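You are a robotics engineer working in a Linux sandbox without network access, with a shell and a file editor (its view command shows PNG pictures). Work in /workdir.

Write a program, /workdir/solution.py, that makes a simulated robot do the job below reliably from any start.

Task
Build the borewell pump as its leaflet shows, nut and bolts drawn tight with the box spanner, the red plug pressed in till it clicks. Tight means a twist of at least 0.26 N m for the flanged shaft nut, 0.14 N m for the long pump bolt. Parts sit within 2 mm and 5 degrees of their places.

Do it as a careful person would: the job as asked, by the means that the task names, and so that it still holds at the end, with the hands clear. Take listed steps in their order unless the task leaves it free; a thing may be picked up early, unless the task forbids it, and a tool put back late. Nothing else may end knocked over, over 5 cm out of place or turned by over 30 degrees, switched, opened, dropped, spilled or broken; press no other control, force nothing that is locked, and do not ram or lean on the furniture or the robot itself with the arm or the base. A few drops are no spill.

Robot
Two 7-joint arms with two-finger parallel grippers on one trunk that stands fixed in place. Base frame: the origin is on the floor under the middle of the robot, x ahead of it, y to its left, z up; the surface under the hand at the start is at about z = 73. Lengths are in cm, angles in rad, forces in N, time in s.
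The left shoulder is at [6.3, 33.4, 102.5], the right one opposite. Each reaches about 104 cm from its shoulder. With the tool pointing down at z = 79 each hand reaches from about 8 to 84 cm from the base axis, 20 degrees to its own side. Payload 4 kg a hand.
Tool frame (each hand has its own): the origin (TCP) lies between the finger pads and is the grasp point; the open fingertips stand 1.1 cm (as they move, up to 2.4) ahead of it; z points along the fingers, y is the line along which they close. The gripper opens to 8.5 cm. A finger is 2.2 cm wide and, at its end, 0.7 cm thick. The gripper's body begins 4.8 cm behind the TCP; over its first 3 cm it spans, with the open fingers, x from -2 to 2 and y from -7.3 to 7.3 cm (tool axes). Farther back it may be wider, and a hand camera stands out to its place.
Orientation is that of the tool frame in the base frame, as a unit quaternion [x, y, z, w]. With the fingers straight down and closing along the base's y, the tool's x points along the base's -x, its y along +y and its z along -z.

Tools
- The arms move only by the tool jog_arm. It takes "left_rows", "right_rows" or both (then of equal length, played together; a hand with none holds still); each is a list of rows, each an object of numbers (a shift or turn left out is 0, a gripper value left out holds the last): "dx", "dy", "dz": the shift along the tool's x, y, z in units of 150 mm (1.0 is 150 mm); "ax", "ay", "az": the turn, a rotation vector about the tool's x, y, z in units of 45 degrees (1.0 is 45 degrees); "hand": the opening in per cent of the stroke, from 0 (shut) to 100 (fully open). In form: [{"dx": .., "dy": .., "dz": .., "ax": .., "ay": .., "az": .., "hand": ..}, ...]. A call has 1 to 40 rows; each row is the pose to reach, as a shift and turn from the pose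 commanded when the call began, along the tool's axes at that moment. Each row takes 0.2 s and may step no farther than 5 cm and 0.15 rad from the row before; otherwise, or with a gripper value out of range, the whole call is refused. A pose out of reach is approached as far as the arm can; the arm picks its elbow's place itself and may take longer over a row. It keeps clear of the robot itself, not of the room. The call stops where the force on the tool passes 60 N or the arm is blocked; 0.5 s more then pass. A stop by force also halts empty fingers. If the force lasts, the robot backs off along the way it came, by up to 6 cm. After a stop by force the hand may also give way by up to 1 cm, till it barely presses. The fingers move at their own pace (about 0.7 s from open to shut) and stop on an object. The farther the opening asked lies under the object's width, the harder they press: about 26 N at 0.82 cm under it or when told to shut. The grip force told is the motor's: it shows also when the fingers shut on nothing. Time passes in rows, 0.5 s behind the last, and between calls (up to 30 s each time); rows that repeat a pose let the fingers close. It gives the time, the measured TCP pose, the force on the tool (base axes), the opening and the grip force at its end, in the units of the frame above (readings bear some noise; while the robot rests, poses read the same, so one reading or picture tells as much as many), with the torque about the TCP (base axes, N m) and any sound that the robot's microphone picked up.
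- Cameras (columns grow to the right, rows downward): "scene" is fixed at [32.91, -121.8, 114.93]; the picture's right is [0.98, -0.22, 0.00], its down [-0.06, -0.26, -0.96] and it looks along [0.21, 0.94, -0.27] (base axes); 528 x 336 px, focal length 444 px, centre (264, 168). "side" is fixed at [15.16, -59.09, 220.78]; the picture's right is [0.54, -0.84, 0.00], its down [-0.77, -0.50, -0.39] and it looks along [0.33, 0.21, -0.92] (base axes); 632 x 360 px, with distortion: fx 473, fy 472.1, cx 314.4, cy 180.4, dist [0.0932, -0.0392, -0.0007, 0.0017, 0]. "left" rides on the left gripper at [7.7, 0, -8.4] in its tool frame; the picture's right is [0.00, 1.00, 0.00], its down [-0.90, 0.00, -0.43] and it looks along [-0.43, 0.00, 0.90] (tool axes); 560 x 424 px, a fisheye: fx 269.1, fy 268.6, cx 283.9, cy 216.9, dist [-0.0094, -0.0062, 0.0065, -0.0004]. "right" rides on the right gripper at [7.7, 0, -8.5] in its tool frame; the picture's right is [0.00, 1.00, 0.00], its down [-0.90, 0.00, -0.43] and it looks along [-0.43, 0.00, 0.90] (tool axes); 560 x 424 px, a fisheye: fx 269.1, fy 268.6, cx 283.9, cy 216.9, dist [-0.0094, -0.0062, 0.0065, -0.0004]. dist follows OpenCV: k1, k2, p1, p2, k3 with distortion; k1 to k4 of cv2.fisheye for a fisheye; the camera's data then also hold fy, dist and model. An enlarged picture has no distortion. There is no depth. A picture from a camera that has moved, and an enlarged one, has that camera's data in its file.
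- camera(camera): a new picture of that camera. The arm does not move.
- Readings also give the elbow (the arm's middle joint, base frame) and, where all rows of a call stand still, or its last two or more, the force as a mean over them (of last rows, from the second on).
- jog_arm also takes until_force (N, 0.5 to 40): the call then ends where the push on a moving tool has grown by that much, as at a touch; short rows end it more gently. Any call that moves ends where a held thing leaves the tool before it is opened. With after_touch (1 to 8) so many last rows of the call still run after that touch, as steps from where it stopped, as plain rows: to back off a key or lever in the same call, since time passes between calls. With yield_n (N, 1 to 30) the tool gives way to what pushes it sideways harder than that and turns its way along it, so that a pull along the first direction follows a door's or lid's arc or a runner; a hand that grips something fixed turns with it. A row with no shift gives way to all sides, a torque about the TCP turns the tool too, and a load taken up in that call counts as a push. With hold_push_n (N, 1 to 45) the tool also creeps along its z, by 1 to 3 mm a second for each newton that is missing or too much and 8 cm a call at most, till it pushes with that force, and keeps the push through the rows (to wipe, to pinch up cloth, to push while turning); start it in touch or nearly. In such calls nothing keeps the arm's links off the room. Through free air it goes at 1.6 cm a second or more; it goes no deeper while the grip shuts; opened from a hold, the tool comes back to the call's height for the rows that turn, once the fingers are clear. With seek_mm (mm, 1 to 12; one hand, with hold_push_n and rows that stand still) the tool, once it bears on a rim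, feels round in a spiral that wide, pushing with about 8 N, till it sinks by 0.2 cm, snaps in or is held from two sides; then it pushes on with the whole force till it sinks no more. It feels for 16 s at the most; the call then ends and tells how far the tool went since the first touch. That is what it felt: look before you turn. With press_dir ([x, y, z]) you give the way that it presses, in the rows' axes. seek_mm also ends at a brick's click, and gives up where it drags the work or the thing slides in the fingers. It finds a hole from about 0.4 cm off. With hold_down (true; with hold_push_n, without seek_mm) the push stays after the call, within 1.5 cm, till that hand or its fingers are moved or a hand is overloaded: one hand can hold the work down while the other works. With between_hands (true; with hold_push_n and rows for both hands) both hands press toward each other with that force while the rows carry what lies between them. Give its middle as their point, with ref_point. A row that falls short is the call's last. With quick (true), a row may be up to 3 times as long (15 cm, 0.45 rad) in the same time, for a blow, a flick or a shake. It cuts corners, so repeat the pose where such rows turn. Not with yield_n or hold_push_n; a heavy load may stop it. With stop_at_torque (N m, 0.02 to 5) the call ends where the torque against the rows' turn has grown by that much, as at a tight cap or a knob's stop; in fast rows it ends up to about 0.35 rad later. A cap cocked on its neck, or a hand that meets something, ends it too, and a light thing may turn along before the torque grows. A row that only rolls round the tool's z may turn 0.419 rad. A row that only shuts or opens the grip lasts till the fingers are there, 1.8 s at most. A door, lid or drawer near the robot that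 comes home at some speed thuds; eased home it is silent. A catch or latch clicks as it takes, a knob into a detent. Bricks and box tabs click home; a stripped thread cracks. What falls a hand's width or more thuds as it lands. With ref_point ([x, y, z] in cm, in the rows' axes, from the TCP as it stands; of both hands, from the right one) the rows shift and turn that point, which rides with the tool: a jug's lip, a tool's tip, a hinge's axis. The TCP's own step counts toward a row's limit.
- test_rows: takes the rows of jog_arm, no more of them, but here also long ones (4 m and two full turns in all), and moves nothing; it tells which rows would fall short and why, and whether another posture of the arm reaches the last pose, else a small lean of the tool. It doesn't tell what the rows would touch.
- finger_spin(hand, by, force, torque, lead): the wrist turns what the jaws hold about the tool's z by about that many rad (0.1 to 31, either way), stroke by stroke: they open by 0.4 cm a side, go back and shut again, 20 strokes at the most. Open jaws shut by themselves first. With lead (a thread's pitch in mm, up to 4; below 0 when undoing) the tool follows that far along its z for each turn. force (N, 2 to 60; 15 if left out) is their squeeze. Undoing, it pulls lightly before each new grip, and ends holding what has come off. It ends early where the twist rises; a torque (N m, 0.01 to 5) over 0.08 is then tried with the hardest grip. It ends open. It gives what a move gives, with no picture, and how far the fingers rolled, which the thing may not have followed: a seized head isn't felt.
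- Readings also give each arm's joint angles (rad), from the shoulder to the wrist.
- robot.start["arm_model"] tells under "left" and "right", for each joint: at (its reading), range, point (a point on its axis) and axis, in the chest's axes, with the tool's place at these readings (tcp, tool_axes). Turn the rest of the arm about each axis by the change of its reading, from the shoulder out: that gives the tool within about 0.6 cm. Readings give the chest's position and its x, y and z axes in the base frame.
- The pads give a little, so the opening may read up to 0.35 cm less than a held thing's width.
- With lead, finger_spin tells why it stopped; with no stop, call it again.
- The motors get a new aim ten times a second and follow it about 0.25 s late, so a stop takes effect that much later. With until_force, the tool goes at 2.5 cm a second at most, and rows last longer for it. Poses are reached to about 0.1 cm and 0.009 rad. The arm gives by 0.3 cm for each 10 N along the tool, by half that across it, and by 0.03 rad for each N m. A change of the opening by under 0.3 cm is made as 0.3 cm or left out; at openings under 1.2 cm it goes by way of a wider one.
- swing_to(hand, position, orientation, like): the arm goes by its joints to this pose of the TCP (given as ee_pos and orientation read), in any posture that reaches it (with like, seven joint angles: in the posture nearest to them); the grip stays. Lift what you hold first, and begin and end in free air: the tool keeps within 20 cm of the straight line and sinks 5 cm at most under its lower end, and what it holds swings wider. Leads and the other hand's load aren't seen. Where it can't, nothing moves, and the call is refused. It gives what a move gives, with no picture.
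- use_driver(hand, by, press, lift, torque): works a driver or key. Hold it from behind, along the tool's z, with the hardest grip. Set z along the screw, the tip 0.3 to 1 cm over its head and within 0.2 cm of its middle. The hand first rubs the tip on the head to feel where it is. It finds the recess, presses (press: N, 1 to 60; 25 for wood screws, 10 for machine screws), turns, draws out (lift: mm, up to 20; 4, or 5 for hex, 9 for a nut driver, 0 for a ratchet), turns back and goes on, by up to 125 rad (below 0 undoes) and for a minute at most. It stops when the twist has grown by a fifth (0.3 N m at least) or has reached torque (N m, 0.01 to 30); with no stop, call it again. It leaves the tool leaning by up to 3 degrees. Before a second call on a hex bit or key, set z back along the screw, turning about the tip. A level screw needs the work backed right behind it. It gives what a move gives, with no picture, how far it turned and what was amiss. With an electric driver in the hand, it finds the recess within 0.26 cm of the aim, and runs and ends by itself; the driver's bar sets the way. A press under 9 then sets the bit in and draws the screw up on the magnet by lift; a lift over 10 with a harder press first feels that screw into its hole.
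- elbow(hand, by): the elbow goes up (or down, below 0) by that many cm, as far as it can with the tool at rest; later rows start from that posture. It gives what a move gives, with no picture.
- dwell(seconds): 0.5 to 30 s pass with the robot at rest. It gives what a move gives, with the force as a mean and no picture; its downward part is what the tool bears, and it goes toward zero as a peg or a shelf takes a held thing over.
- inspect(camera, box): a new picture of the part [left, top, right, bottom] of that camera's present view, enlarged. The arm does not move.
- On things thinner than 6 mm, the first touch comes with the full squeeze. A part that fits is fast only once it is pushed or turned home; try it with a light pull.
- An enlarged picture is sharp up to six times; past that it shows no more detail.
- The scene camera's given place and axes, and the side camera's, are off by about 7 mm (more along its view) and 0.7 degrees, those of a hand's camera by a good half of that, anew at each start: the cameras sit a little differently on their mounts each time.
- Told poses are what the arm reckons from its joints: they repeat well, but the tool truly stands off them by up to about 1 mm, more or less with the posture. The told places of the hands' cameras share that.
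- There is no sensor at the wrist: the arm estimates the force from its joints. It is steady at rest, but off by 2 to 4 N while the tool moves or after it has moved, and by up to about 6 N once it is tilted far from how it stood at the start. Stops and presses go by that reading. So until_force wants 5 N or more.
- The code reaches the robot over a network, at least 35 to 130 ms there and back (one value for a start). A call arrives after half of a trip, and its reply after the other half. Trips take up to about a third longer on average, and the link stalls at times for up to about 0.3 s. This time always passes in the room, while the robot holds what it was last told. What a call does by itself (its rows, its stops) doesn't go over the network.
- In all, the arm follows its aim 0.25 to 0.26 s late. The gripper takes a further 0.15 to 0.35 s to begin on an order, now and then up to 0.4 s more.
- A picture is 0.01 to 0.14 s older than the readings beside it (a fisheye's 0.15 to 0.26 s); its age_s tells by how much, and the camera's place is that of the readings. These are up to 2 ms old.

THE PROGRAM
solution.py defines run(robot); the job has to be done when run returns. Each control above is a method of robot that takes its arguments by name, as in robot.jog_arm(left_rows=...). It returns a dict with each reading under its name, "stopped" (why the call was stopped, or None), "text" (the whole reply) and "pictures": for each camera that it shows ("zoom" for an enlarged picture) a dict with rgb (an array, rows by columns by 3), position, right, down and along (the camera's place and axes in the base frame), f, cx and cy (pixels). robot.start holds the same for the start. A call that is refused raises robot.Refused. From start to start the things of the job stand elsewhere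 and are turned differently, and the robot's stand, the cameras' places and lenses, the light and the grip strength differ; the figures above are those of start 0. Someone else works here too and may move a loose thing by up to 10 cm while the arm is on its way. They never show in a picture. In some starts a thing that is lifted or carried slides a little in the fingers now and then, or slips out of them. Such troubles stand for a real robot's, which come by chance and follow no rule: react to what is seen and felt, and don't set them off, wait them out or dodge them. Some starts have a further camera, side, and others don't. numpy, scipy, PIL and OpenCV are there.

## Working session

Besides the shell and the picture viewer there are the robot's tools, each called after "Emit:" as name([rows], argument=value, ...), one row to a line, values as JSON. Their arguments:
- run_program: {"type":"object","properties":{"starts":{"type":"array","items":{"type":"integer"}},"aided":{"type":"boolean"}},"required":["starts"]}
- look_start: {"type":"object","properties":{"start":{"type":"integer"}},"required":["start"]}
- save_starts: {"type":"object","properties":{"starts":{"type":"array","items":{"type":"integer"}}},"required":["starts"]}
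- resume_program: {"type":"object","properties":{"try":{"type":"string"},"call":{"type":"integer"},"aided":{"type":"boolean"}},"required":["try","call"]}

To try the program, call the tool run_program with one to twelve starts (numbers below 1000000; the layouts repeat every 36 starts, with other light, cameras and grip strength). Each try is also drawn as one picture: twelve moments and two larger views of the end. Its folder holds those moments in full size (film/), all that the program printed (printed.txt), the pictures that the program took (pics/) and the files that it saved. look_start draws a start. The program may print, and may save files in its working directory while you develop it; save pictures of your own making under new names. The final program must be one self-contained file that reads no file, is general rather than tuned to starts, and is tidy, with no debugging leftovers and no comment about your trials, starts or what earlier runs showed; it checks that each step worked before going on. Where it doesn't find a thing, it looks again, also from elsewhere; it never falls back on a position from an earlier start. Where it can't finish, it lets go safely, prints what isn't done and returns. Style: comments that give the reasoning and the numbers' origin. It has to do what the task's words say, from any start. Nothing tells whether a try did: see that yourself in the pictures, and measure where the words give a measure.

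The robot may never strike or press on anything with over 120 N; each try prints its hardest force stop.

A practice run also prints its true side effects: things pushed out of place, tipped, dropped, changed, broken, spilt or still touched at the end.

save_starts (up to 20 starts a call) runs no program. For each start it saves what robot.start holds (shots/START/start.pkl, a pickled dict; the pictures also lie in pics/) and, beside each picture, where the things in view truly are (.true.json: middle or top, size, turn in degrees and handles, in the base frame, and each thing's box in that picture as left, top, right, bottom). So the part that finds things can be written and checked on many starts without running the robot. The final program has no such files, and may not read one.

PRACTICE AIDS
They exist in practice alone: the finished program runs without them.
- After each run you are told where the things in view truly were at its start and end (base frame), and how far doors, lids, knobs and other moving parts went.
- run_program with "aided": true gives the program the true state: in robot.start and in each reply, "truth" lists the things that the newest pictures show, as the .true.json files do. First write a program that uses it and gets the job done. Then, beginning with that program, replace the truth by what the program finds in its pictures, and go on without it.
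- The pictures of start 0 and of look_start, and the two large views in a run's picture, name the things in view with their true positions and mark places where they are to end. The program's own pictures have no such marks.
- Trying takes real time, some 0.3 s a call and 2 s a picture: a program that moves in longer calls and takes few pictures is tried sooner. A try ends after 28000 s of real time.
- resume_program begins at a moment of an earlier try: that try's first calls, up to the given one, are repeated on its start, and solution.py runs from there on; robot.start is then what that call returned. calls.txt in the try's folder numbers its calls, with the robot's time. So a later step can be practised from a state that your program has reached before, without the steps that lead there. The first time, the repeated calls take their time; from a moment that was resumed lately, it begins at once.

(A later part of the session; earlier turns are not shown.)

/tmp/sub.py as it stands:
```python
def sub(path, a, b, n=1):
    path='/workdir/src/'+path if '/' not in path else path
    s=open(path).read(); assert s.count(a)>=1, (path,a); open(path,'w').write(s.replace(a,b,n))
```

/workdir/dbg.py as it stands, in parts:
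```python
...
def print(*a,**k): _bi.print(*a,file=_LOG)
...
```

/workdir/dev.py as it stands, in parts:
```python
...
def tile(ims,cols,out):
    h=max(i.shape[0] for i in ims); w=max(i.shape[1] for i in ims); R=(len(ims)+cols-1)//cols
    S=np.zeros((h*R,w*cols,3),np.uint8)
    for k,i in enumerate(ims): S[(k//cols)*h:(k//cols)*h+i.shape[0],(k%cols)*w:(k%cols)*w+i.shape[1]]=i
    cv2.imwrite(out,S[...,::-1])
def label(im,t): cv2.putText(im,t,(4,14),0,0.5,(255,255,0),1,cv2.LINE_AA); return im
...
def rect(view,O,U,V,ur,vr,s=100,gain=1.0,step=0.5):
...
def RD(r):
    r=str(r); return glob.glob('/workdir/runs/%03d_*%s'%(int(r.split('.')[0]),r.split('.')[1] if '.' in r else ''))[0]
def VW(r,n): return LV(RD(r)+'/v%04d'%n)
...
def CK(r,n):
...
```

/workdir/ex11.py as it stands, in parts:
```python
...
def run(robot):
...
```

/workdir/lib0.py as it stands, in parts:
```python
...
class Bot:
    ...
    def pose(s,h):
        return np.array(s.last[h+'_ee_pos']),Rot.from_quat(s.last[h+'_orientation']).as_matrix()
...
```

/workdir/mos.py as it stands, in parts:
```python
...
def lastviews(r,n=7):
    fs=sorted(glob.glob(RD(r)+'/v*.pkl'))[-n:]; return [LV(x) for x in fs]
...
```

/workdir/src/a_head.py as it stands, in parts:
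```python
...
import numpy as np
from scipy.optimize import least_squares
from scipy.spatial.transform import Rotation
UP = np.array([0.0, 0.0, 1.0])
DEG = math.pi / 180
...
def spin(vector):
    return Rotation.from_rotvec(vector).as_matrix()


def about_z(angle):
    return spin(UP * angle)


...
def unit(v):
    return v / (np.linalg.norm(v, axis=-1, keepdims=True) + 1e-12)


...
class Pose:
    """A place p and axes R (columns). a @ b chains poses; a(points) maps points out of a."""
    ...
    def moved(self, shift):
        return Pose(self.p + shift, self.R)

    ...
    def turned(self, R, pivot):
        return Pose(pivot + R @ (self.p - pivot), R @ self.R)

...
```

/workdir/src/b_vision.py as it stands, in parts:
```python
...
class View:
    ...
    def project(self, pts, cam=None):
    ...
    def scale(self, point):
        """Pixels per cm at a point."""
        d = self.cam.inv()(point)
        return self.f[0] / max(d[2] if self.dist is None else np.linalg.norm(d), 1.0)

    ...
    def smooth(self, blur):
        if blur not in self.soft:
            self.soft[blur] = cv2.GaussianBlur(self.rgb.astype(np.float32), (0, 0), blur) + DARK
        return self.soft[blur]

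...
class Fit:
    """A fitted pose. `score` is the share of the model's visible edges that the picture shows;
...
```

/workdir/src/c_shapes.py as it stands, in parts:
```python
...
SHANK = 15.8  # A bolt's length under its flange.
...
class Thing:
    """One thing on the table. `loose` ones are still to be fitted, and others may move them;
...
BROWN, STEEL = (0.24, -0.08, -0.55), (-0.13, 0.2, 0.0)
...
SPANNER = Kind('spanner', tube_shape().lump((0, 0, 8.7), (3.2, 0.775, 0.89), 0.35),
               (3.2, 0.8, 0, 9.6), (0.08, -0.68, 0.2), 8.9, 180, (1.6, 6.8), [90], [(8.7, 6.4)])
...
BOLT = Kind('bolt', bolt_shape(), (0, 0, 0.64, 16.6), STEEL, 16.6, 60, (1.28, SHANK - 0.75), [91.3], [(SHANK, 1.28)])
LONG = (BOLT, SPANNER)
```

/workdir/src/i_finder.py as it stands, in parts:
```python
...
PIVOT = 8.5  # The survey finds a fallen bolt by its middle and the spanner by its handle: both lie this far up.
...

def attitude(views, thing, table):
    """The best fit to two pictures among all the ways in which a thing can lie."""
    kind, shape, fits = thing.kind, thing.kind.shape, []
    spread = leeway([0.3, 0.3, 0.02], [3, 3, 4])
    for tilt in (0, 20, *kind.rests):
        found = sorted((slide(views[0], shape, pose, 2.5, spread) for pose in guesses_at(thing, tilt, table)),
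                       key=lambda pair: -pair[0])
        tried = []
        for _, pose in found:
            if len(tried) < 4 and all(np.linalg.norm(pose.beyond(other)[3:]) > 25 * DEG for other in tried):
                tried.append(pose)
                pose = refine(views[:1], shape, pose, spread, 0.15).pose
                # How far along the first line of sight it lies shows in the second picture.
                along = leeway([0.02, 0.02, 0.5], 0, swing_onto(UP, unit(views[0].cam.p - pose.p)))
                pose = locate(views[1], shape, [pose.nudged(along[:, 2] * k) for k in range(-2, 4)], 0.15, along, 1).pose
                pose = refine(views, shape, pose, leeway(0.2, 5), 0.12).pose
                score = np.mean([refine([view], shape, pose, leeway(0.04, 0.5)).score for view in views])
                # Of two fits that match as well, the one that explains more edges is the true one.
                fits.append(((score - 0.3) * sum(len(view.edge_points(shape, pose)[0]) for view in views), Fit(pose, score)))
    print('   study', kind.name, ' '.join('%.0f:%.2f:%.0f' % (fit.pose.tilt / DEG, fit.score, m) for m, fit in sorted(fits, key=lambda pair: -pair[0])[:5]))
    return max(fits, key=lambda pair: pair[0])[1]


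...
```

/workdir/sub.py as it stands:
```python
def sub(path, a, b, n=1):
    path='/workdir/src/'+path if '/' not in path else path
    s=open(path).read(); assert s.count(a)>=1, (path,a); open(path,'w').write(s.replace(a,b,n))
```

```bash
cd /workdir && cat src/j_build.py src/k_run.py; cat dev.py mos.py lg.sh rs.sh ov.py ex8.py
```

```text
# ---------------------------------------------------------------- the steps of the leaflet

LEANS = (30, 35, 40, 45, 50)  # Leaning so, the hand's body passes the shaft while a part goes down it.
# A part that has landed on a rim is tried again so far aside: along the line of sight, then across it.
ASIDE = ((0, 0, 0), (0, 0, 0), (0.12, 0, 0), (-0.12, 0, 0), (0, 0.12, 0), (0, -0.12, 0))


class Builder(Fitter):
    """Puts the pump together."""

    def __init__(self, robot):
        super().__init__(robot)
        self.pump = base_shape()  # Grows with each part that is fitted.
        self.top = STUD
        self.parts = {}  # The part last fitted of each kind.
        self.bolts = {}
        self.tip_error = 0.0

    def start(self):
        self.left.move(Pose(self.left.shoulder + [36, 9, 10], self.left.pose.R), 4)
        self.hand.swing(self.hand.posture(self.hand.station(0, 50, 42)))

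    def check(self, thing, turn):
        """Measures a part on the pump from a slant, where its height shows as a shift."""
        hand, kind, place = self.hand, thing.kind, thing.pose
        heading, middle = hand.bearing(place.p) + turn, place([0, 0, kind.face])
        hand.travel(hand.aimed(middle + 17 * UP - 10 * level(heading), heading, 30 * DEG))
        view = hand.look(middle, max(kind.bulk[:2]) + max(kind.radius, 2.5) + 1.5)
        view.screen = kind.shape, place
        pump = locate(view, self.pump, [self.base], 0.3, leeway(0.1, 0)).pose
        view.screen = self.pump, pump
        guesses = [pose.moved(pump.p - self.base.p + high * UP)
                   for high in (0.8, 0, 0.4) for pose in kind.turnings(place, 12 * (kind is HEAD))]
        fit = locate(view, kind.shape, guesses, 0.1, leeway([0.05, 0.05, 0.2], [1.5, 1.5, 3 if kind.period else 0]), 4)
        return Fit(fit.pose.moved(self.base.p - pump.p), fit.score)

    def seated(self, thing, felt=True):
        """Whether a part sits in its place; if not, it is marked to be taken again. If the hand
        has `felt` it go down, only two pictures that agree can overrule that."""
        fits = []
        for turn in (EASY, 100 * DEG):
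            fits.append(self.check(thing, turn))
            off = fits[-1].pose.beyond(thing.pose)
            # The head's lugs have to stand over those of the base, for the bolts to find their threads.
            askew = fits[-1].pose.tilt > 4 * DEG or (thing.kind is HEAD and abs(off[5]) > 2 * DEG)
            if fits[-1].score > SEEN and off[2] < 0.3 and not askew:
                return True
        if felt and min(fit.score for fit in fits) < SEEN:
            return True
        thing.pose = max(fits, key=lambda fit: fit.score).pose
        thing.loose = thing.perched = thing.begun = True
        return False

    def insert(self, kind, place, leans, mark=None, drop=0.1, force=10):
        """Fetches a part and lowers it to `drop` over its place. `mark` is the shape and pose
        that it is aimed by; gives the place as the camera has it."""
        hand = self.hand
        above = Pose([*place.p[:2], self.base.p[2] + self.top + 0.8], place.R)
        period = 0 if kind in (NUT, BOLT) else kind.period
        shape, pose = mark or (self.pump, self.base)
        if hand.load is None:
            self.fetch(kind, leans, above)
        for attempt, aside in enumerate(ASIDE):
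            seen = self.sight(hand.delivery(hand.load.pose, above, period), shape, [pose]) @ pose.inv() @ place
            if mark is None and attempt != 1:
                # The casing parts have play on each other; going only part way with them keeps the stack straight.
                seen = seen.moved(0.4 * (place.p - seen.p) * [1, 1, 0])
            goal = seen.moved(drop * UP + about_z(hand.heading(hand.pose)) @ aside)
            if hand.lower(hand.upright(goal, period), force) < 0.25 or (kind in (NUT, BOLT) and hand.caught()):
                return seen
        raise Trouble(f'the {kind.name} does not go down')

    def fitted(self, thing):
        seat = thing.pose.p[2] - self.base.p[2]
        self.wanted.remove(thing.kind)
        self.pump.stacked(thing.kind.shape, seat)
        self.top = max(self.top, seat + thing.kind.height)
        self.parts[thing.kind] = thing

    def stack(self, kind, seat, drop=0.1, on=None):
        """Fits a part whose underside belongs `seat` over the table; it is let go `drop` above
        that. It is aimed by the whole pump, or by the one part that it goes `on`."""
        hand, place = self.hand, self.base @ Pose([0, 0, seat])
        for _ in range(3):
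            try:
                self.insert(kind, place, LEANS, on and (on.shape, self.parts[on].pose), drop)
                if kind is IMPELLER:  # It has 5 degrees of play on the shaft, and the nut will drag it clockwise.
                    hand.ease(hand.pose.turned(about_z(2.5 * DEG), (hand.pose @ hand.load.pose).p))
                thing, felt = hand.let_go(place), True
            except Slipped:
                if math.dist(hand.pose.p[:2], place.p[:2]) > 6:
                    raise
                thing, felt = hand.taken, False  # It has fallen over the pump, and maybe into its place.
                thing.pose, thing.loose = place, False
            if self.seated(thing, felt):
                self.fitted(thing)
                return
        raise Trouble(f'the {kind.name} does not sit in its place')

    def run_down(self):
        """Turns what the jaws hold down its thread, of 1 mm pitch, till it is snug."""
        hand = self.hand
        for _ in range(6):
            hand.read(self.robot.finger_spin(hand=hand.side, by=31, lead=1.0, torque=0.05))
            hand.pose = hand.measured
            print('   z', hand.pose.p)
            if hand.said('twist'):
                return
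            if hand.said('nothing'):
                break
        raise Trouble('the thread does not take')

    def start_nut(self):
        place = self.base @ Pose([0, 0, 13.8])
        self.insert(NUT, place, (0,), (SLEEVE.shape, self.parts[SLEEVE].pose), drop=0.6, force=8)
        self.hand.load = None  # From here on the thread holds it.
        self.room.things.append(Thing(NUT, place))
        self.run_down()
        self.fitted(self.room.things[-1])

    def start_bolt(self, side):
        hand, lug = self.hand, self.parts[HEAD].pose @ Pose([0, side * LUG, 0])
        place = lug @ Pose([0, 0, 2.6 - SHANK])
        seen = self.insert(BOLT, place, (-20, -25, -30, -35, -40), (EYE, lug), drop=0.95, force=8)
        bolt = hand.let_go(Pose(seen.p + 0.65 * UP, about_z((hand.pose @ hand.load.pose).yaw)))
        hand.shift(3 * UP)
        for _ in range(2):
            grasp = min((Pose(bolt.pose([0, 0, SHANK + 0.2 + fingertip(1.0)]), hand_axes(bolt.pose.yaw + k * BOLT.period, 0))
                         for k in range(6)), key=hand.awkward)
            hand.move(grasp.moved(2 * UP))
            self.examine(bolt)
        hand.move(grasp, 0.3, until_force=8)
        self.run_down()
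        bolt.pose = place
        self.wanted.remove(BOLT)
        self.bolts[side] = bolt

    def take_spanner(self):
        if self.hand.load is None:
            self.fetch(SPANNER, (-20, -25, -30), self.base @ Pose([0, 0, self.top + 0.8]))

    def put_spanner_back(self):
        """Its hole leaves 1 mm of play and has no chamfer. So the tube is tilted, its low edge is
        dipped in and drawn against the wall, and then it is righted."""
        hand = self.hand
        self.take_spanner()
        home = self.rack @ Pose([0, -4.6, 0.4])
        for _ in range(5):
            seen = self.sight(hand.delivery(hand.load.pose, home.moved(4.8 * UP), math.pi), HOLSTER, [home])
            goal = hand.upright(seen, math.pi)
            out = level(hand.heading(goal))
            way = [goal.moved(z * UP).turned(spin(np.cross(UP, out) * tilt * DEG), seen.p + z * UP).moved(x * out)
                   for x, z, tilt in ((-0.15, 4.7, 10), (-0.15, 4.0, 10), (0.12, 3.95, 10), (0.05, 3.6, 10), (0, 3.2, 0))]
            hand.ease(way[0], 1.0)
            hand.carry([pose for a, b in zip(way, way[1:]) for pose in hand.glide(a, b, 0.15, 0.03)], until_force=14)
            if hand.lower(goal.moved(0.15 * UP)) < 0.3:
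                hand.let_go(home, loose=True, perched=True)
                return
        raise Trouble('the spanner does not go back into the rack')

    def engage(self, thing):
        """Sets the spanner's socket on a hexagon head; False if it rides on top of it."""
        hand, kind = self.hand, thing.kind
        flats = Pose([0, 0, 0], about_z(30 * DEG))  # The socket's flats face along the handle.
        for _ in range(2):  # The first look may call for a turn of the hand; then it looks again.
            above = Pose([*thing.pose.p[:2], self.base.p[2] + self.top + 0.7], thing.pose.R) @ flats
            seen = self.sight(hand.delivery(hand.load.pose, above, kind.period), kind.shape, kind.turnings(thing.pose, 30))
            turn, thing.pose = wrap(seen.yaw - thing.pose.yaw, kind.period), Pose(thing.pose.p, seen.R)
            if abs(turn) < 8 * DEG:
                break
        # The tip's place is least sure along the line of sight; earlier touches tell how far it is off.
        ray = hand.pose.R @ (hand.load.pose.p - hand.mount.p)
        seen = seen.moved(-self.tip_error * ray / ray[2])
        start = hand.upright(seen.moved((kind.height + 0.2) * UP) @ flats, kind.period)
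        hand.lower(start)
        # Rocked to and fro under a light push, it slides down its chamfer from 2 mm off.
        hand.carry([start.turned(about_z(8 * DEG * math.sin(i * math.pi / 4)), seen.p) for i in range(21)],
                   hold_push_n=7, press_dir=(-UP @ start.R).tolist())
        sunk = start.p[2] - hand.pose.p[2] - 0.2 - 0.12  # The arm gives 1.2 mm under that push.
        print('   sunk %.2f' % sunk)
        depth = (0.76 if kind is NUT else 0.66) * (sunk > 0.33)  # The hexagon's height over the flange.
        self.tip_error = np.clip(self.tip_error + 0.8 * (sunk - depth), -0.4, 0.4)
        hand.ease(hand.pose.moved((0.25 if sunk > 0.33 else 1.5) * UP))
        return sunk > 0.33

    def wrench(self, torque):
        """One stroke of the spanner, in short steps; True once the twist is there. The torque
        reading is off by up to 0.2 N m, so the twist also has to pry the jaws apart a little,
        which takes about 0.45 N m."""
        hand = self.hand
        start, axis, idle, width = hand.pose, (hand.pose @ hand.load.pose).p, hand.torque[2], hand.width
        turn, tight = 0, False
        while not tight and turn < 95 and hand.bend(start.turned(about_z(-(turn + 7) * DEG), axis)):
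            turn += 7
            hand.ease(start.turned(about_z(-turn * DEG), axis))
            twist, spread = hand.torque[2] - idle, hand.width - width
            print('    turn', turn, 'twist %.2f (%.2f) spread %.2f' % (twist, hand.torque[2], spread))
            tight = (twist > torque and spread > 0.04) or (twist > torque / 2 and spread > 0.25)
        # Turned back into the middle of its 13 degrees of play, the socket comes off freely.
        hand.ease(start.turned(about_z(-(turn - (11 if tight else 8)) * DEG), axis))
        hand.ease(hand.pose.moved(1.5 * UP))
        hand.ease(start.moved(1.5 * UP))
        return tight

    def tighten(self, thing, torque):
        self.take_spanner()
        for _ in range(10):
            if self.engage(thing) and self.wrench(torque):
                return
        raise Trouble(f'the {thing.kind.name} does not come tight')

    def press_plug(self):
        hand, place = self.hand, self.parts[PLUG].pose
        finger = Pose(place([0, 0, PLUG.height + fingertip(0) + 1.0]), hand_axes(hand.bearing(place.p) + EASY, 0))
        hand.travel(finger, 0)
        for force in (15, 32):
            hand.move(finger.moved(-2.5 * UP), 0.1, until_force=force)
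            clicked = hand.said('snap') or hand.said('click')
            print('   press', force, hand.measured.p[2] - finger.p[2] + 1, hand.force)
            hand.move(finger, 0.5)
            if clicked:
                return
        raise Trouble('the plug does not click')

    def steps(self):
        """The leaflet's steps. Seats are heights over the table, summed from the parts' outlines."""
        steps = [('raise the arms', self.start), ('look round', self.set_up), ('thrust washer', lambda: self.stack(WASHER, 4.2, 1.4))]
        for i in range(4):
            steps += [(f'impeller {i + 1}', lambda i=i: self.stack(IMPELLER, 4.6 + 2 * i, 0.35)),
                      (f'bowl {i + 1}', lambda i=i: self.stack(BOWL, 4.5 + 2 * i))]
        return steps + [
            ('sleeve', lambda: self.stack(SLEEVE, 12.6, 0.3)),
            ('shaft nut', self.start_nut),
            ('tighten the nut', lambda: self.tighten(self.parts[NUT], 0.65)),
            ('spanner back after the nut', self.put_spanner_back),
            ('valve body', lambda: self.stack(VALVE, 12.5)),
            ('poppet', lambda: self.stack(POPPET, 15.2)),
            ('discharge head', lambda: self.stack(HEAD, 15.9)),
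            ('first bolt', lambda: self.start_bolt(1)),
            ('second bolt', lambda: self.start_bolt(-1)),
            ('tighten the first bolt', lambda: self.tighten(self.bolts[1], 0.45)),
            ('tighten the second bolt', lambda: self.tighten(self.bolts[-1], 0.45)),
            ('spanner back after the bolts', self.put_spanner_back),
            ('plug', lambda: self.stack(PLUG, 19.6, 0.2, HEAD)),
            ('press the plug', self.press_plug)]

    def build(self, steps):
        while steps:
            for attempt in range(5):
                try:
                    steps[0][1]()
                    break
                except Slipped as slip:
                    print('SLIP', slip, self.hand.pose.p)
                    self.hand.look()
                    if attempt == 4:
                        raise
            mark(self, steps.pop(0)[0])

    def withdraw(self):
        """Leaves the hand empty and clear of the work."""
        hand = self.hand
        try:
            if hand.load and hand.load.kind is SPANNER:
                self.put_spanner_back()
            hand.retire()
        except (Trouble, self.robot.Refused) as trouble:
            print(f'The hand could not be taken clear: {trouble}.')


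def run(robot):
    builder = Builder(robot)
    steps = builder.steps()
    try:
        builder.build(steps)
    except (Trouble, robot.Refused) as trouble:
        print(f'Stopped: {trouble}. Not done: ' + ', '.join(name for name, _ in steps) + '.')
    else:
        print('The pump is built.')
    builder.withdraw()
import pickle, glob, json, sys, os, time
import numpy as np, cv2
np.set_printoptions(precision=3,suppress=True,linewidth=160)
for f in sorted(glob.glob('/workdir/src/*.py')): exec(compile(open(f).read(),f,'exec'))
def L(f): return pickle.load(open(f+'.pkl','rb'))
def overlay(view,shape,pose,gain=1.0,up=1,col=(0,255,0),im=None):
    if im is None:
        im=(255*(view.rgb/255.)**(1/gain)).astype(np.uint8)
        im=cv2.resize(im,None,fx=up,fy=up,interpolation=cv2.INTER_CUBIC)
    pts,_=view.edge_points(shape,pose)
    for u,v in (view.project(pose(pts))+0.5)*up-0.5:
        cv2.circle(im,(int(round(u*8)),int(round(v*8))),7,col,-1,cv2.LINE_AA,3)
    return im
def tile(ims,cols,out):
    h=max(i.shape[0] for i in ims); w=max(i.shape[1] for i in ims); R=(len(ims)+cols-1)//cols
    S=np.zeros((h*R,w*cols,3),np.uint8)
    for k,i in enumerate(ims): S[(k//cols)*h:(k//cols)*h+i.shape[0],(k%cols)*w:(k%cols)*w+i.shape[1]]=i
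    cv2.imwrite(out,S[...,::-1])
def label(im,t): cv2.putText(im,t,(4,14),0,0.5,(255,255,0),1,cv2.LINE_AA); return im
def P6(x): return Pose(x[:3],spin(x[3:]))
def bundle(pics,build,D,poses,pose_of,pose_sig,fix0=None,fix_sig=(.4,.4,.4,.007,.007,.007),dsig=0.15,fixed=(),tool_sig=(.03,.0005),reach=(0.12,0.08,0.05,0.03,0.02,0.02),tools=None,verbose=True):
    "dims D (dict), object poses (list), pose_of[view]; returns D,poses,fix,views"
    keys=[k for k in D if k not in fixed]; D=dict(D); D0=dict(D); fix=fix0 or Pose([0,0,0])
    nv=len(pics); err=[Pose([0,0,0]) for _ in pics]
    sig=np.r_[fix_sig,np.tile(pose_sig,len(poses)) if np.ndim(pose_sig)==1 else np.ravel(pose_sig),np.tile([tool_sig[0]]*3+[tool_sig[1]]*3,nv),[dsig]*len(keys)]
    tot=np.zeros(len(sig)); views=[View(p,None,*(tools[i] if tools else ())) for i,p in enumerate(pics)]
    def state(x):
        f=fix@P6(x[:6]); ps=[Pose(p.p+x[6+6*i:9+6*i],spin(x[9+6*i:12+6*i])@p.R) for i,p in enumerate(poses)]
        o=6+6*len(poses); es=[e@P6(x[o+6*i:o+6*i+6]) for i,e in enumerate(err)]
        d=dict(D); d.update({k:D[k]+x[o+6*nv+i] for i,k in enumerate(keys)})
        return f,ps,es,d
    for rc in reach:
        s=build(D); obs=[]
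        for i,v in enumerate(views):
            v.cam=v.told@fix@err[i]; pose=poses[pose_of[i]]
            idx=np.nonzero(~s.hides(s.off,pose.inv()(v.cam.p))&v.shows(pose(s.pts)))[0]
            R=max(1.6,rc*v.scale(pose(s.pts[idx].mean(0))))
            uv,n=v.normals(pose,s.pts[idx],s.tan[idx]); m,w=v.match(uv,n,R,max(1.0,round(R/2.5)/2))
            obs.append((idx,uv+n*m[:,None],n,w,R/2.5))
        def res(x,dims=False):
            f,ps,es,d=state(x); pts=build(d).pts if dims else s.pts
            if len(pts)!=len(s.pts): return None
            return np.concatenate([((v.project(ps[pose_of[i]](pts[o[0]]),v.told@f@es[i])-o[1])*o[2]).sum(1) for i,(v,o) in enumerate(zip(views,obs))])
        r0=res(tot*0); Jm=np.zeros((len(r0),len(sig)))
        for j in range(len(sig)):
            if sig[j]>0:
                for e in (1e-5,-1e-5):
                    x=np.zeros(len(sig)); x[j]=e; r=res(x,j>=len(sig)-len(keys))
                    if r is not None: Jm[:,j]=(r-r0)/e*sig[j]; break
        W=np.concatenate([o[3] for o in obs]); G=np.concatenate([np.full(len(o[3]),o[4]) for o in obs]); st=np.zeros(len(sig))
        for _ in range(5):
            w=W/(1+((r0+Jm@st)/G)**2)/G**2/10
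            H=Jm.T@(Jm*w[:,None])+np.eye(len(sig))
            st=np.linalg.solve(H,-Jm.T@(w*r0)-tot)
        tot+=st; fix,poses,err,D=state(st*sig); left=r0+Jm@st
    sd=np.sqrt(np.diag(np.linalg.inv(H)))*sig
    for i,v in enumerate(views): v.cam=v.told@fix@err[i]
    if verbose:
        print('score %.2f'%(W*np.exp(-(left/1.6/G)**2)).mean(),'fix',fix.p,Rotation.from_matrix(fix.R).as_rotvec()/DEG,'sd',sd[:3],sd[3:6]/DEG)
        print({k:round(D[k],3) for k in D}); print('  sd',{k:round(sd[len(sig)-len(keys)+i],3) for i,k in enumerate(keys) if sd[len(sig)-len(keys)+i]>0.015})
    return D,poses,fix,views,err
np.set_printoptions(legacy='1.25')
def rect(view,O,U,V,ur,vr,s=100,gain=1.0,step=0.5):
    u=np.arange(ur[0],ur[1],1/s); v=np.arange(vr[1],vr[0],-1/s)
    P=np.array(O,float)+u[None,:,None]*np.array(U,float)+v[:,None,None]*np.array(V,float)
    im=cv2.remap(view.rgb,view.project(P).astype(np.float32),None,cv2.INTER_CUBIC)
    if gain!=1: im=(255*(im/255.)**(1/gain)).astype(np.uint8)
    o=im.copy()
    for g in np.arange(np.ceil(ur[0]/step)*step,ur[1],step):
        x=int(round((g-ur[0])*s)); cv2.line(o,(x,0),(x,len(v)),(0,255,255),1)
    for g in np.arange(np.ceil(vr[0]/step)*step,vr[1],step):
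        y=int(round((vr[1]-g)*s)); cv2.line(o,(0,y),(len(u),y),(0,255,255),1)
    im=cv2.addWeighted(im,0.75,o,0.25,0)
    for g in np.arange(np.ceil(ur[0]/step/2)*step*2,ur[1],step*2): cv2.putText(im,'%g'%g,(int((g-ur[0])*s)+2,10),0,0.35,(255,0,255),1)
    for g in np.arange(np.ceil(vr[0]/step/2)*step*2,vr[1],step*2): cv2.putText(im,'%g'%g,(2,int((vr[1]-g)*s)-2),0,0.35,(255,0,255),1)
    return im
def ray(view,uv):
    x=(np.array(uv,float)-view.centre)/view.f
    return unit(view.cam.R@np.r_[x,1])
def tri(*obs):
    A=0;b=0
    for v,uv in obs:
        d=ray(v,uv); M=np.eye(3)-np.outer(d,d); A=A+M; b=b+M@v.cam.p
    return np.linalg.solve(A,b)
def onz(v,uv,z):
    d=ray(v,uv); return v.cam.p+d*(z-v.cam.p[2])/d[2]
def LV(f):
    d=pickle.load(open(f if f.endswith('.pkl') else f+'.pkl','rb')); v=View.__new__(View); v.screen=None; v.__dict__.update(d); v.soft={}; v.fields={}
    for k in ('told','cam','tool'):
        if d[k] is not None: setattr(v,k,Pose(*d[k]))
    return v
def truth(k):
    T={}
    for f in glob.glob('/workdir/shots/%d/pics/*.true.json'%k):
        for t in json.load(open(f))['things']: T[(t['name'],tuple(t['centre']))]=t
    return list(T.values())
def RD(r):
    r=str(r); return glob.glob('/workdir/runs/%03d_*%s'%(int(r.split('.')[0]),r.split('.')[1] if '.' in r else ''))[0]
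def VW(r,n): return LV(RD(r)+'/v%04d'%n)
def FT(r,n,name):
    _,p,R,gp,gR=pickle.load(open(RD(r)+'/f%04d_%s.pkl'%(n,name),'rb')); return Pose(p,R),Pose(gp,gR)
def dd(a,b): return (a.beyond(b)/np.repeat([1,DEG],3)).round(2)
def CK(r,n):
    import base64,zlib
    K={k:v for k,v in globals().items() if isinstance(v,Kind)}
    def dec(x):
        if isinstance(x,list): return [dec(v) for v in x]
        if x[0]=='K': return K[x[1]]
        if x[0]=='V': return x[1]
        if x[0]=='S': return {dec(v) for v in x[1]}
        if x[0]=='D': return {dec(k):dec(v) for k,v in x[1]}
        c=globals()[{'Fitter':'Builder','Arm':'Picker'}.get(x[1],x[1])]; o=c.__new__(c); o.__dict__.update({k:dec(v) for k,v in x[2].items()}); return o
    f=dec(pickle.loads(zlib.decompress(base64.b64decode(open(RD(r)+'/ck%d.txt'%n).read())))[1]); f.hand.room=f.room
    if hasattr(f,'left'): f.left.room=f.room
    return f
def plan_map(f,out='/workdir/v/a.png',margin=0.0,extra=()):
    t=f.room.heights(margin,0)-f.room.table; im=cv2.applyColorMap(np.uint8(np.clip(np.sqrt(t)*55,0,255)),cv2.COLORMAP_TURBO)
    px=lambda p:tuple(int(v) for v in np.rint((np.array(p[:2])-f.room.CORNER)/GRAIN))
    cv2.polylines(im,[np.int32((f.room.edge.reshape(-1,2)-f.room.CORNER)/GRAIN)],True,(255,255,255))
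    for P in extra:
        for p in P: cv2.circle(im,px(p),0,(255,255,255))
    x0,y0=px((20,-90)); x1,y1=px((100,35)); cv2.imwrite(out,np.ascontiguousarray(im[y0:y1,x0:x1].transpose(1,0,2)[::-1,::-1]))
from dev import *
def lastviews(r,n=7):
    fs=sorted(glob.glob(RD(r)+'/v*.pkl'))[-n:]; return [LV(x) for x in fs]
if __name__=='__main__':
    ims=[]
    for r in sys.argv[1:]:
        V=lastviews(r); ck=sorted(int(x.split('ck')[-1][:-4]) for x in glob.glob(RD(r)+'/ck*.txt'))[-1]; f=CK(r,ck)
        c=f.rack.p+[-3,0,0]; v=min(V,key=lambda v:np.linalg.norm((v.cam.p-c)[:2]))
        ims.append(label(rect(v,[c[0],c[1],73.4],[0,-1,0],[1,0,0],(-24,22),(-22,24),9,1.2,step=100),r))
    tile(ims,3,'v/a.png')
#!/bin/bash
d=$(ls -d /workdir/runs/$(printf %03d ${1%%.*})_*$( [[ $1 == *.* ]] && echo start${1##*.}) | head -1); shift
sed -E 's/ sd .*//; s/ +/ /g; s/\[ /[/g; s/ \]/]/g; s/ -?0\. / 0 /g; s/ -?0\. / 0 /g; s/ -?0\.\]/ 0]/' $d/log.txt | sed -E 's/; the commanded pose now[^F]*//; s/\{.hand.: .right.*\} \|//; s/stopped in row ([0-9]+) .right hand.:/STOP r\1/; s/the force on the tool changed by as much as was asked/force /; s/, .press_dir.[^}]*//' | cut -c1-${W:-330} | grep -E "${1:-.}" | tail -${2:-60}
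#!/bin/bash
# rs.sh RUN CALL extra.py : builds a solution that resumes from that checkpoint
cd /workdir; d=$(ls -d runs/$(printf %03d ${1%%.*})_*$( [[ $1 == *.* ]] && echo start${1##*.}) | head -1)
echo "_CK='$(cat $d/ck$2.txt)'" > /tmp/ck.py; ./mk.sh dbg.py /tmp/ck.py $3; echo $d
import sys,glob,cv2,numpy as np
d=glob.glob('/workdir/runs/%03d_*%s'%(int(sys.argv[1].split('.')[0]),sys.argv[1].split('.')[1] if '.' in sys.argv[1] else ''))[0]
size=int(sys.argv[2]); ims=[]
import pickle,os
fs=sys.argv[3:] or [f[-8:-4] for f in sorted(glob.glob(d+'/o*.jpg'))]
for n in fs:
    raw=n.endswith('r'); n=int(n.rstrip('r')); f=d+'/o%04d.jpg'%n
    im=cv2.imread(f) if os.path.exists(f) and not raw else pickle.load(open(d+'/v%04d.pkl'%n,'rb'))['rgb'][...,::-1].copy()
    im=cv2.resize(im,(size,size*im.shape[0]//im.shape[1]),interpolation=cv2.INTER_AREA); im=cv2.copyMakeBorder(im,0,size-im.shape[0],0,0,0); cv2.putText(im,str(n),(3,14),0,.5,(0,255,255),1); ims.append(im)
c=min(len(ims),max(1,1260//size)); ims+=[0*ims[0]]*(-len(ims)%c)
cv2.imwrite('/workdir/v/a.png',np.vstack([np.hstack(ims[i:i+c]) for i in range(0,len(ims),c)]))

@guarded
def run(robot):
    f=restore(robot,_CK); f.hand.load=None; f.dropped=set(f.wanted)
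    f.take_stock(Survey(f.tour(),f.room.table))
    f.build(f.steps()[2:]); f.withdraw(); say('DONE')
```

```bash
cd /workdir && python3 mos.py 56.3 56.6 56.7 56.13 56.14 56.17 && ls runs | tail -15
```

```text
054_start2
054_start3
054_start5
055_start0
055_start1
055_start2
055_start23
055_start8
055_start9
056_start13
056_start14
056_start17
056_start3
056_start6
056_start7
```

View /workdir/v/a.png

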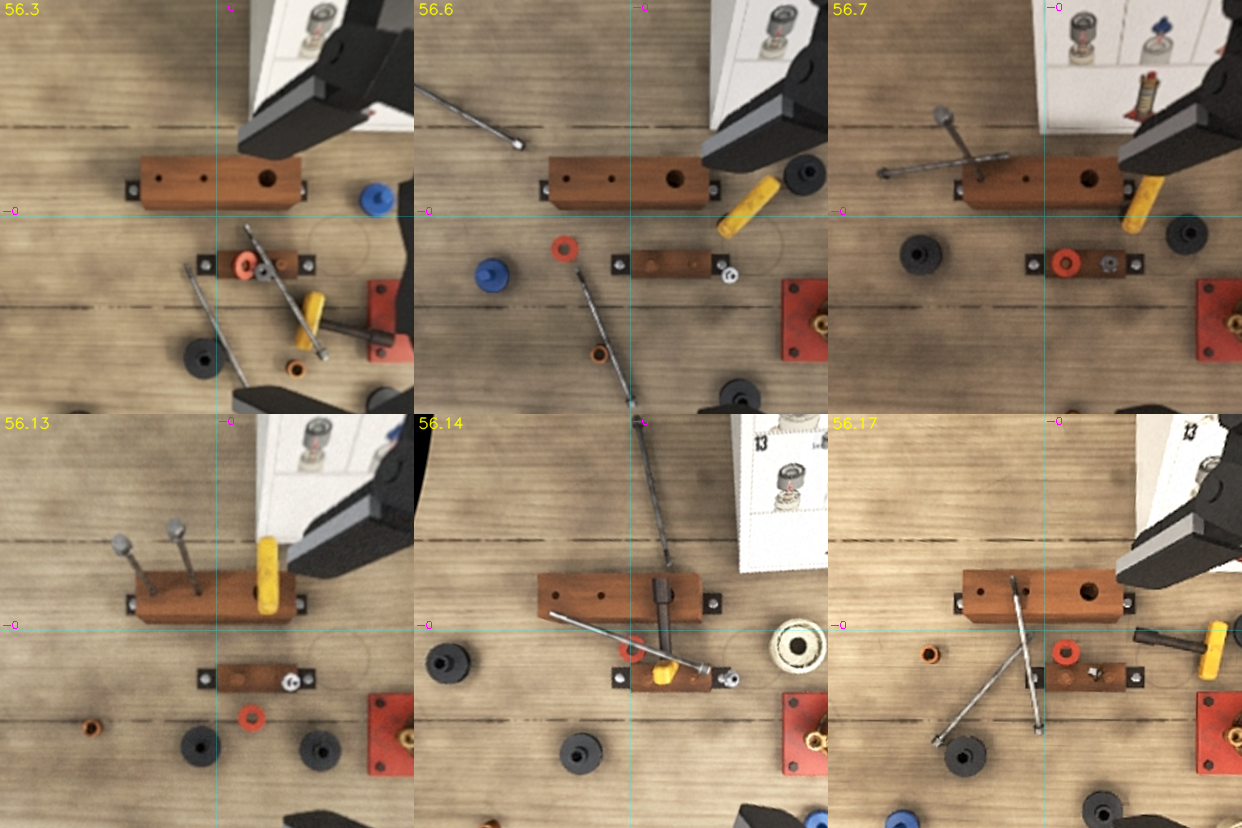

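```bash
cd /workdir && cat > t13.py <<'E'
from mos import *
ims=[]
for r in ('56.3','56.6','56.7','56.14','56.17'):
    V=lastviews(r); ck=sorted(int(x.split('ck')[-1][:-4]) for x in glob.glob(RD(r)+'/ck*.txt'))[-1]; f=CK(r,ck)
    c=f.rack.p+[-3,0,0]; v=min(V,key=lambda v:np.linalg.norm((v.cam.p-c)[:2]))
    log=np.log(v.smooth(0.6)); s=log[...,2]-log[...,0]; s-=np.median(s)
    v.rgb=np.uint8(np.clip(np.dstack([s*500+60]*3),0,255))
    ims.append(label(rect(v,[c[0],c[1],73.4],[0,-1,0],[1,0,0],(-24,22),(-22,24),9,1,step=100),r))
v=VW('54.1',552); log=np.log(v.smooth(0.6)); s=log[...,2]-log[...,0]; s-=np.median(s); ims.append(cv2.resize(np.uint8(np.clip(np.dstack([s*500+60]*3),0,255)),(414,414)))
print(v.rgb.shape,v.f)
tile(ims,3,'v/a.png')
E
python3 t13.py && python3 - <<'E'
import subprocess,shutil
shutil.copy('/workdir/v/a.png','/workdir/v/b.png')
subprocess.run('cd /workdir; python3 ov.py 54.1 420 552r 556r 594r 598r 631r 635r',shell=True)
E
```

```text
(560, 560, 3) [543.3 543.3]
```

View /workdir/v/b.png

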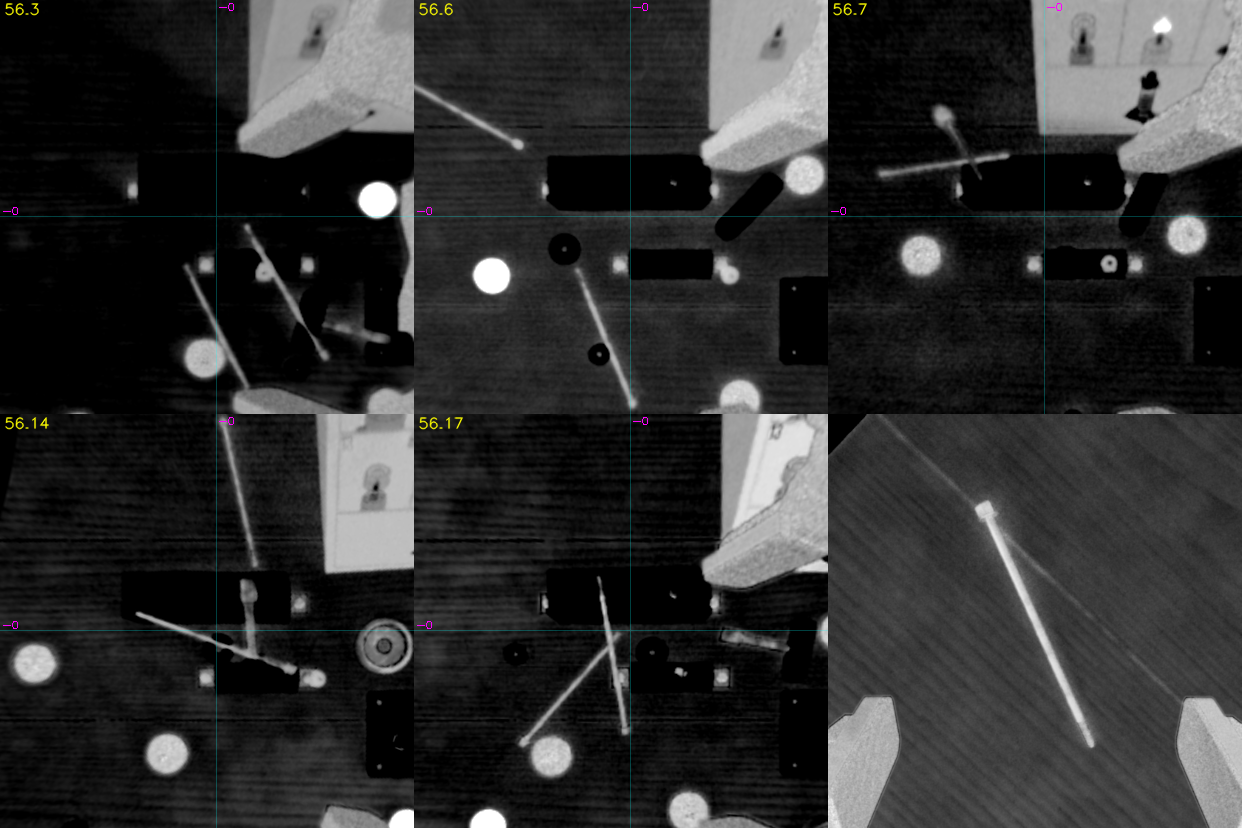

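View /workdir/v/a.png

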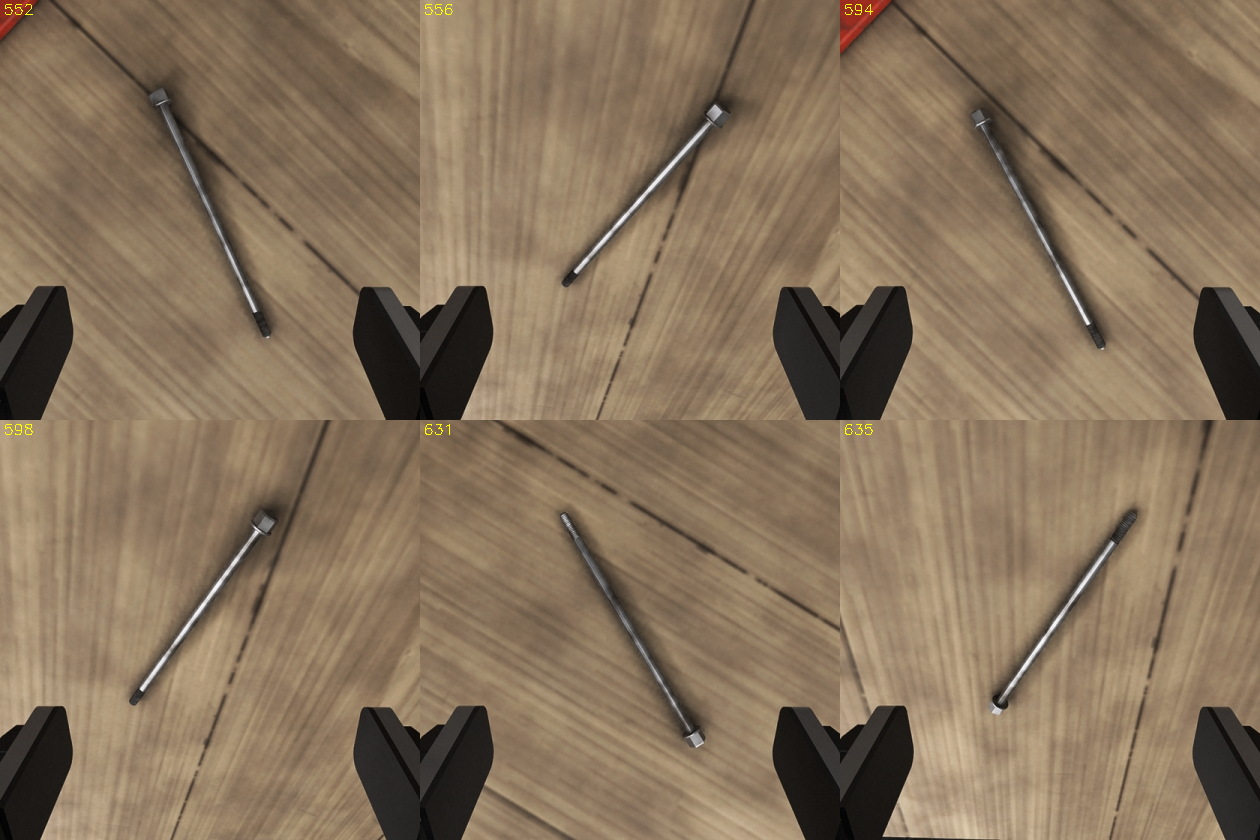

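```bash
cd /workdir && cp -r src src_old6 && python3 - <<'E'
from sub import sub
sub('a_head.py','from scipy.optimize import least_squares','from scipy.ndimage import map_coordinates\nfrom scipy.optimize import least_squares')
sub('c_shapes.py','LONG = (BOLT, SPANNER)','''# The long things as sticks: both ends, the radius and the colour.
LONG = {BOLT: [((0, 0, 0), (0, 0, SHANK), 0.28, STEEL), ((0, 0, SHANK), (0, 0, 16.6), 0.56, STEEL)],
        SPANNER: [((0, 0, 0), (0, 0, 2.2), 0.83, STEEL), ((0, 0, 2.2), (0, 0, 7.8), 0.59, STEEL),
                  ((-3.1, 0, 8.7), (3.1, 0, 8.7), 0.8, SPANNER.colour)]}''')
sub('i_finder.py','def attitude(views, thing, table):','''def cover(view, sticks, places, axes, slack):
    """For many poses at once, the share of a thing's sticks that stand out in their colour from
    what lies to both sides of them. `slack` is the cm by which a pose may miss."""
    log = np.log(view.smooth(max(1.0, round(slack * view.scale(places[0]) / 2))))
    shares = []
    for a, b, radius, colour in sticks:
        hue = (log[..., ::2] - log[..., 1:2]) @ colour[:2] / np.dot(colour[:2], colour[:2])
        steps = 2 * round(math.dist(a, b) / (0.8 + 3 * slack) + 0.5)
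        points = places[:, None] + (axes @ np.linspace(a, b, 2 * steps + 1)[1::2].T).swapaxes(1, 2)
        uv = view.project(points)
        across = view.project(points + unit(np.cross((axes @ np.subtract(b, a))[:, None], points - view.cam.p))) - uv
        flanks = [np.subtract(*(map_coordinates(hue, (uv + side * off * across).T[::-1], order=1, mode='nearest')
                                for off in (0.6 * radius, radius + 0.15 + slack))) for side in (-1, 1)]
        shares.append(np.clip(np.minimum(*flanks), -0.3, 0.8).mean(0) / 0.8)
    return np.average(shares, axis=0, weights=[math.dist(a, b) + 1 for a, b, _, _ in sticks])


def trace(views, thing, table):
    """The pose of a long thing that may lie or lean any way. Its edges drown in highlights and
    shadows, so a swarm of poses is bred toward those that cover its colours best."""
    sticks, dice, pivot = LONG[thing.kind], np.random.default_rng(0), PIVOT * UP
    ends = np.array([end for stick in sticks for end in stick[:2]]) - pivot
    places, axes = np.tile(thing.pose(pivot), (20000, 1)), np.tile(thing.pose.R, (20000, 1, 1))
    if thing.kind is SPANNER:
        axes = Rotation.random(len(axes), dice).as_matrix()
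    for size in (2.5, *np.geomspace(1.0, 0.02, 16)):
        jump = size * dice.uniform(0, 1, (len(places), 1)) ** 0.5
        places = places + jump * dice.normal(size=places.shape)
        axes = spin(jump / 8 * dice.normal(size=places.shape)) @ axes
        axes[::4] *= [1, -1, -1]  # Some try it end for end.
        places[:, 2] += np.maximum(table + 0.25 - places[:, 2] - (axes[:, 2] @ ends.T).min(1), 0)
        scores = np.mean([cover(view, sticks, places, axes, min(size / 2, 0.4)) for view in views], axis=0)
        best = np.argsort(-scores)[:60].repeat(30)
        places, axes = places[best], axes[best]
    return Fit(Pose(places[0] - axes[0] @ pivot, axes[0]), scores.max())


def attitude(views, thing, table):''')
E
cat > t14.py <<'E'
from dev import *
def draw(v,kind,pose,size=420):
    im=v.rgb.copy()
    for a,b,r,c in LONG[kind]:
        for t in np.linspace(a,b,int(math.dist(a,b)*2)+2):
            p=pose(t); w=unit(np.cross(pose.R@np.subtract(b,a),p-v.cam.p))
            for s in(-1,1):
                u=v.project(p+s*r*w); cv2.circle(im,(int(u[0]*8),int(u[1]*8)),8,(0,255,0),-1,cv2.LINE_AA,3)
    return cv2.resize(im,(size,size*im.shape[0]//im.shape[1]),interpolation=cv2.INTER_AREA)
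if __name__=='__main__':
  ims=[]
  for r,n in (('54.1',552),('54.1',594),('54.1',631)):
    name,p,R,per,table,ns=pickle.load(open(RD(r)+'/s%04d.pkl'%n,'rb')); V=[VW(r,k) for k in ns]
    for k in range(3):
        rng=np.random.default_rng(k); th=Thing(BOLT,Pose(p,R).turned(about_z(rng.normal()*0.1+k*math.pi),Pose(p,R)([0,0,8.5])).moved(rng.normal(size=3)*[1.5,1.5,0]))
        t=time.time(); f=trace(V,th,table); print('%.1fs %.2f'%(time.time()-t,f.score),f.pose.p-table*UP,f.pose([0,0,16.6])-table*UP,f.pose.tilt/DEG)
    ims+=[draw(v,BOLT,f.pose) for v in V]
  tile(ims,3,'v/a.png')
E
python3 t14.py
```

```text
2.6s 0.66 [ 61.794 -34.687   1.009] [ 55.643 -50.098   0.535] 91.63657350324627
1.8s 0.69 [ 62.052 -33.872   1.169] [ 55.948 -49.298   0.586] 92.01300124759268
1.6s 0.64 [ 50.519 -62.78    0.28 ] [ 56.72  -47.386   0.625] 88.80653862755584
1.9s 0.67 [ 60.196 -32.376   1.165] [ 55.155 -48.179   0.534] 92.18053010283688
1.9s 0.66 [ 59.965 -33.199   1.021] [ 54.896 -48.997   0.506] 91.77573249076333
3.3s 0.58 [ 59.228 -35.31    1.179] [ 54.222 -51.119   0.411] 92.65309602809465
2.6s 0.77 [ 60.047 -43.349   0.25 ] [ 52.234 -57.992   0.566] 88.90932544671242
2.5s 0.63 [ 45.45  -70.648   0.986] [ 53.277 -56.017   0.525] 91.59121862731133
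2.3s 0.66 [ 45.136 -71.355   0.734] [ 52.927 -56.698   0.509] 90.77549522708158
```

View /workdir/v/a.png

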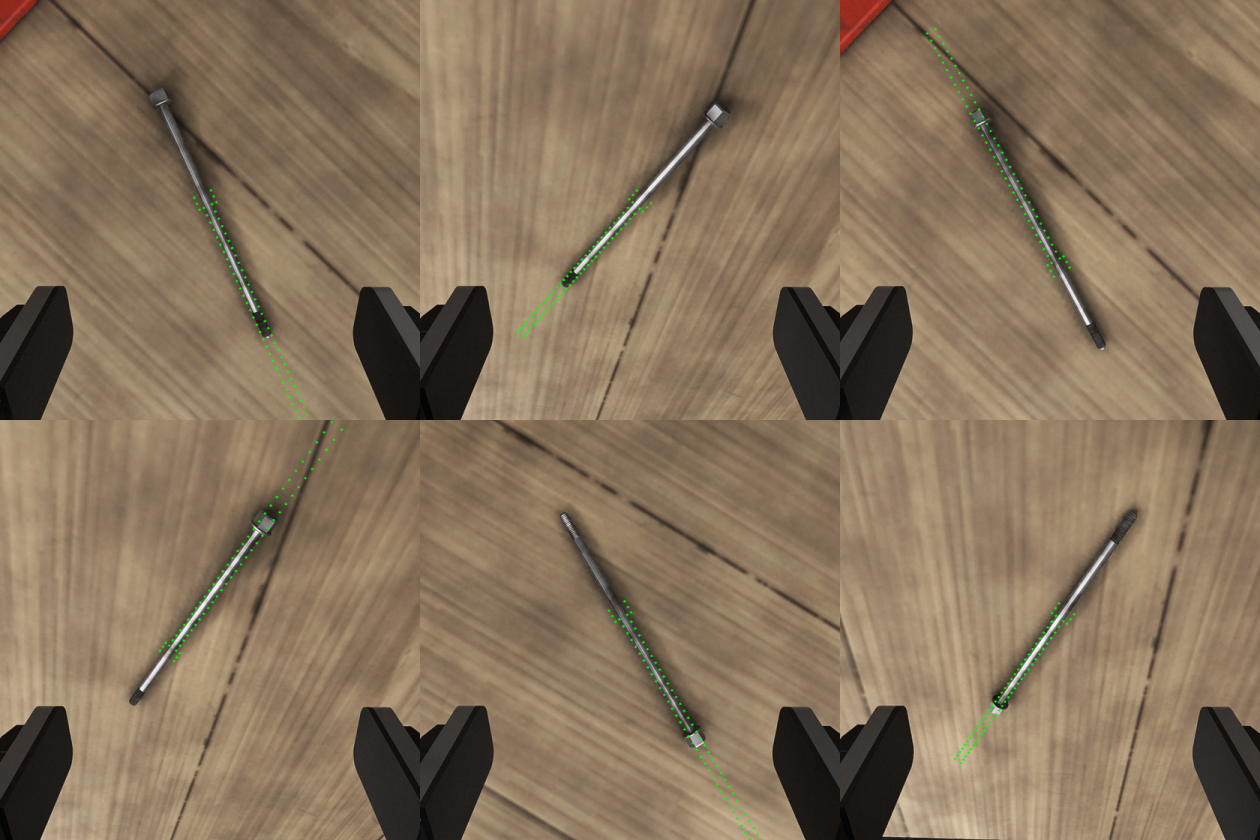

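```bash
cd /workdir && python3 - <<'E'
from sub import sub
sub('i_finder.py','scores = np.mean([cover(view, sticks, places, axes, min(size / 2, 0.4))','scores = np.mean([cover(view, sticks, places - axes @ pivot, axes, min(size / 2, 0.4))')
E
python3 t14.py
```

```text
3.5s 0.78 [ 53.116 -56.447   0.328] [ 59.244 -41.029   0.853] 88.18755693371342
2.9s 0.78 [ 53.109 -56.451   0.331] [ 59.247 -41.036   0.829] 88.28053055190419
2.5s 0.78 [ 53.108 -56.454   0.316] [ 59.241 -41.038   0.848] 88.16463680787113
3.4s 0.72 [ 52.573 -56.265   0.263] [ 57.598 -40.455   0.851] 87.96883194523039
3.2s 0.72 [ 52.572 -56.266   0.276] [ 57.604 -40.456   0.818] 88.12961496035345
2.4s 0.72 [ 52.576 -56.262   0.263] [ 57.599 -40.451   0.87 ] 87.90621615436125
2.1s 0.77 [ 56.048 -50.845   0.389] [ 48.233 -65.486   0.757] 88.72901903599424
2.6s 0.77 [ 56.044 -50.852   0.398] [ 48.229 -65.493   0.751] 88.78114109203356
2.7s 0.77 [ 56.043 -50.851   0.404] [ 48.233 -65.495   0.746] 88.81878524759907
```

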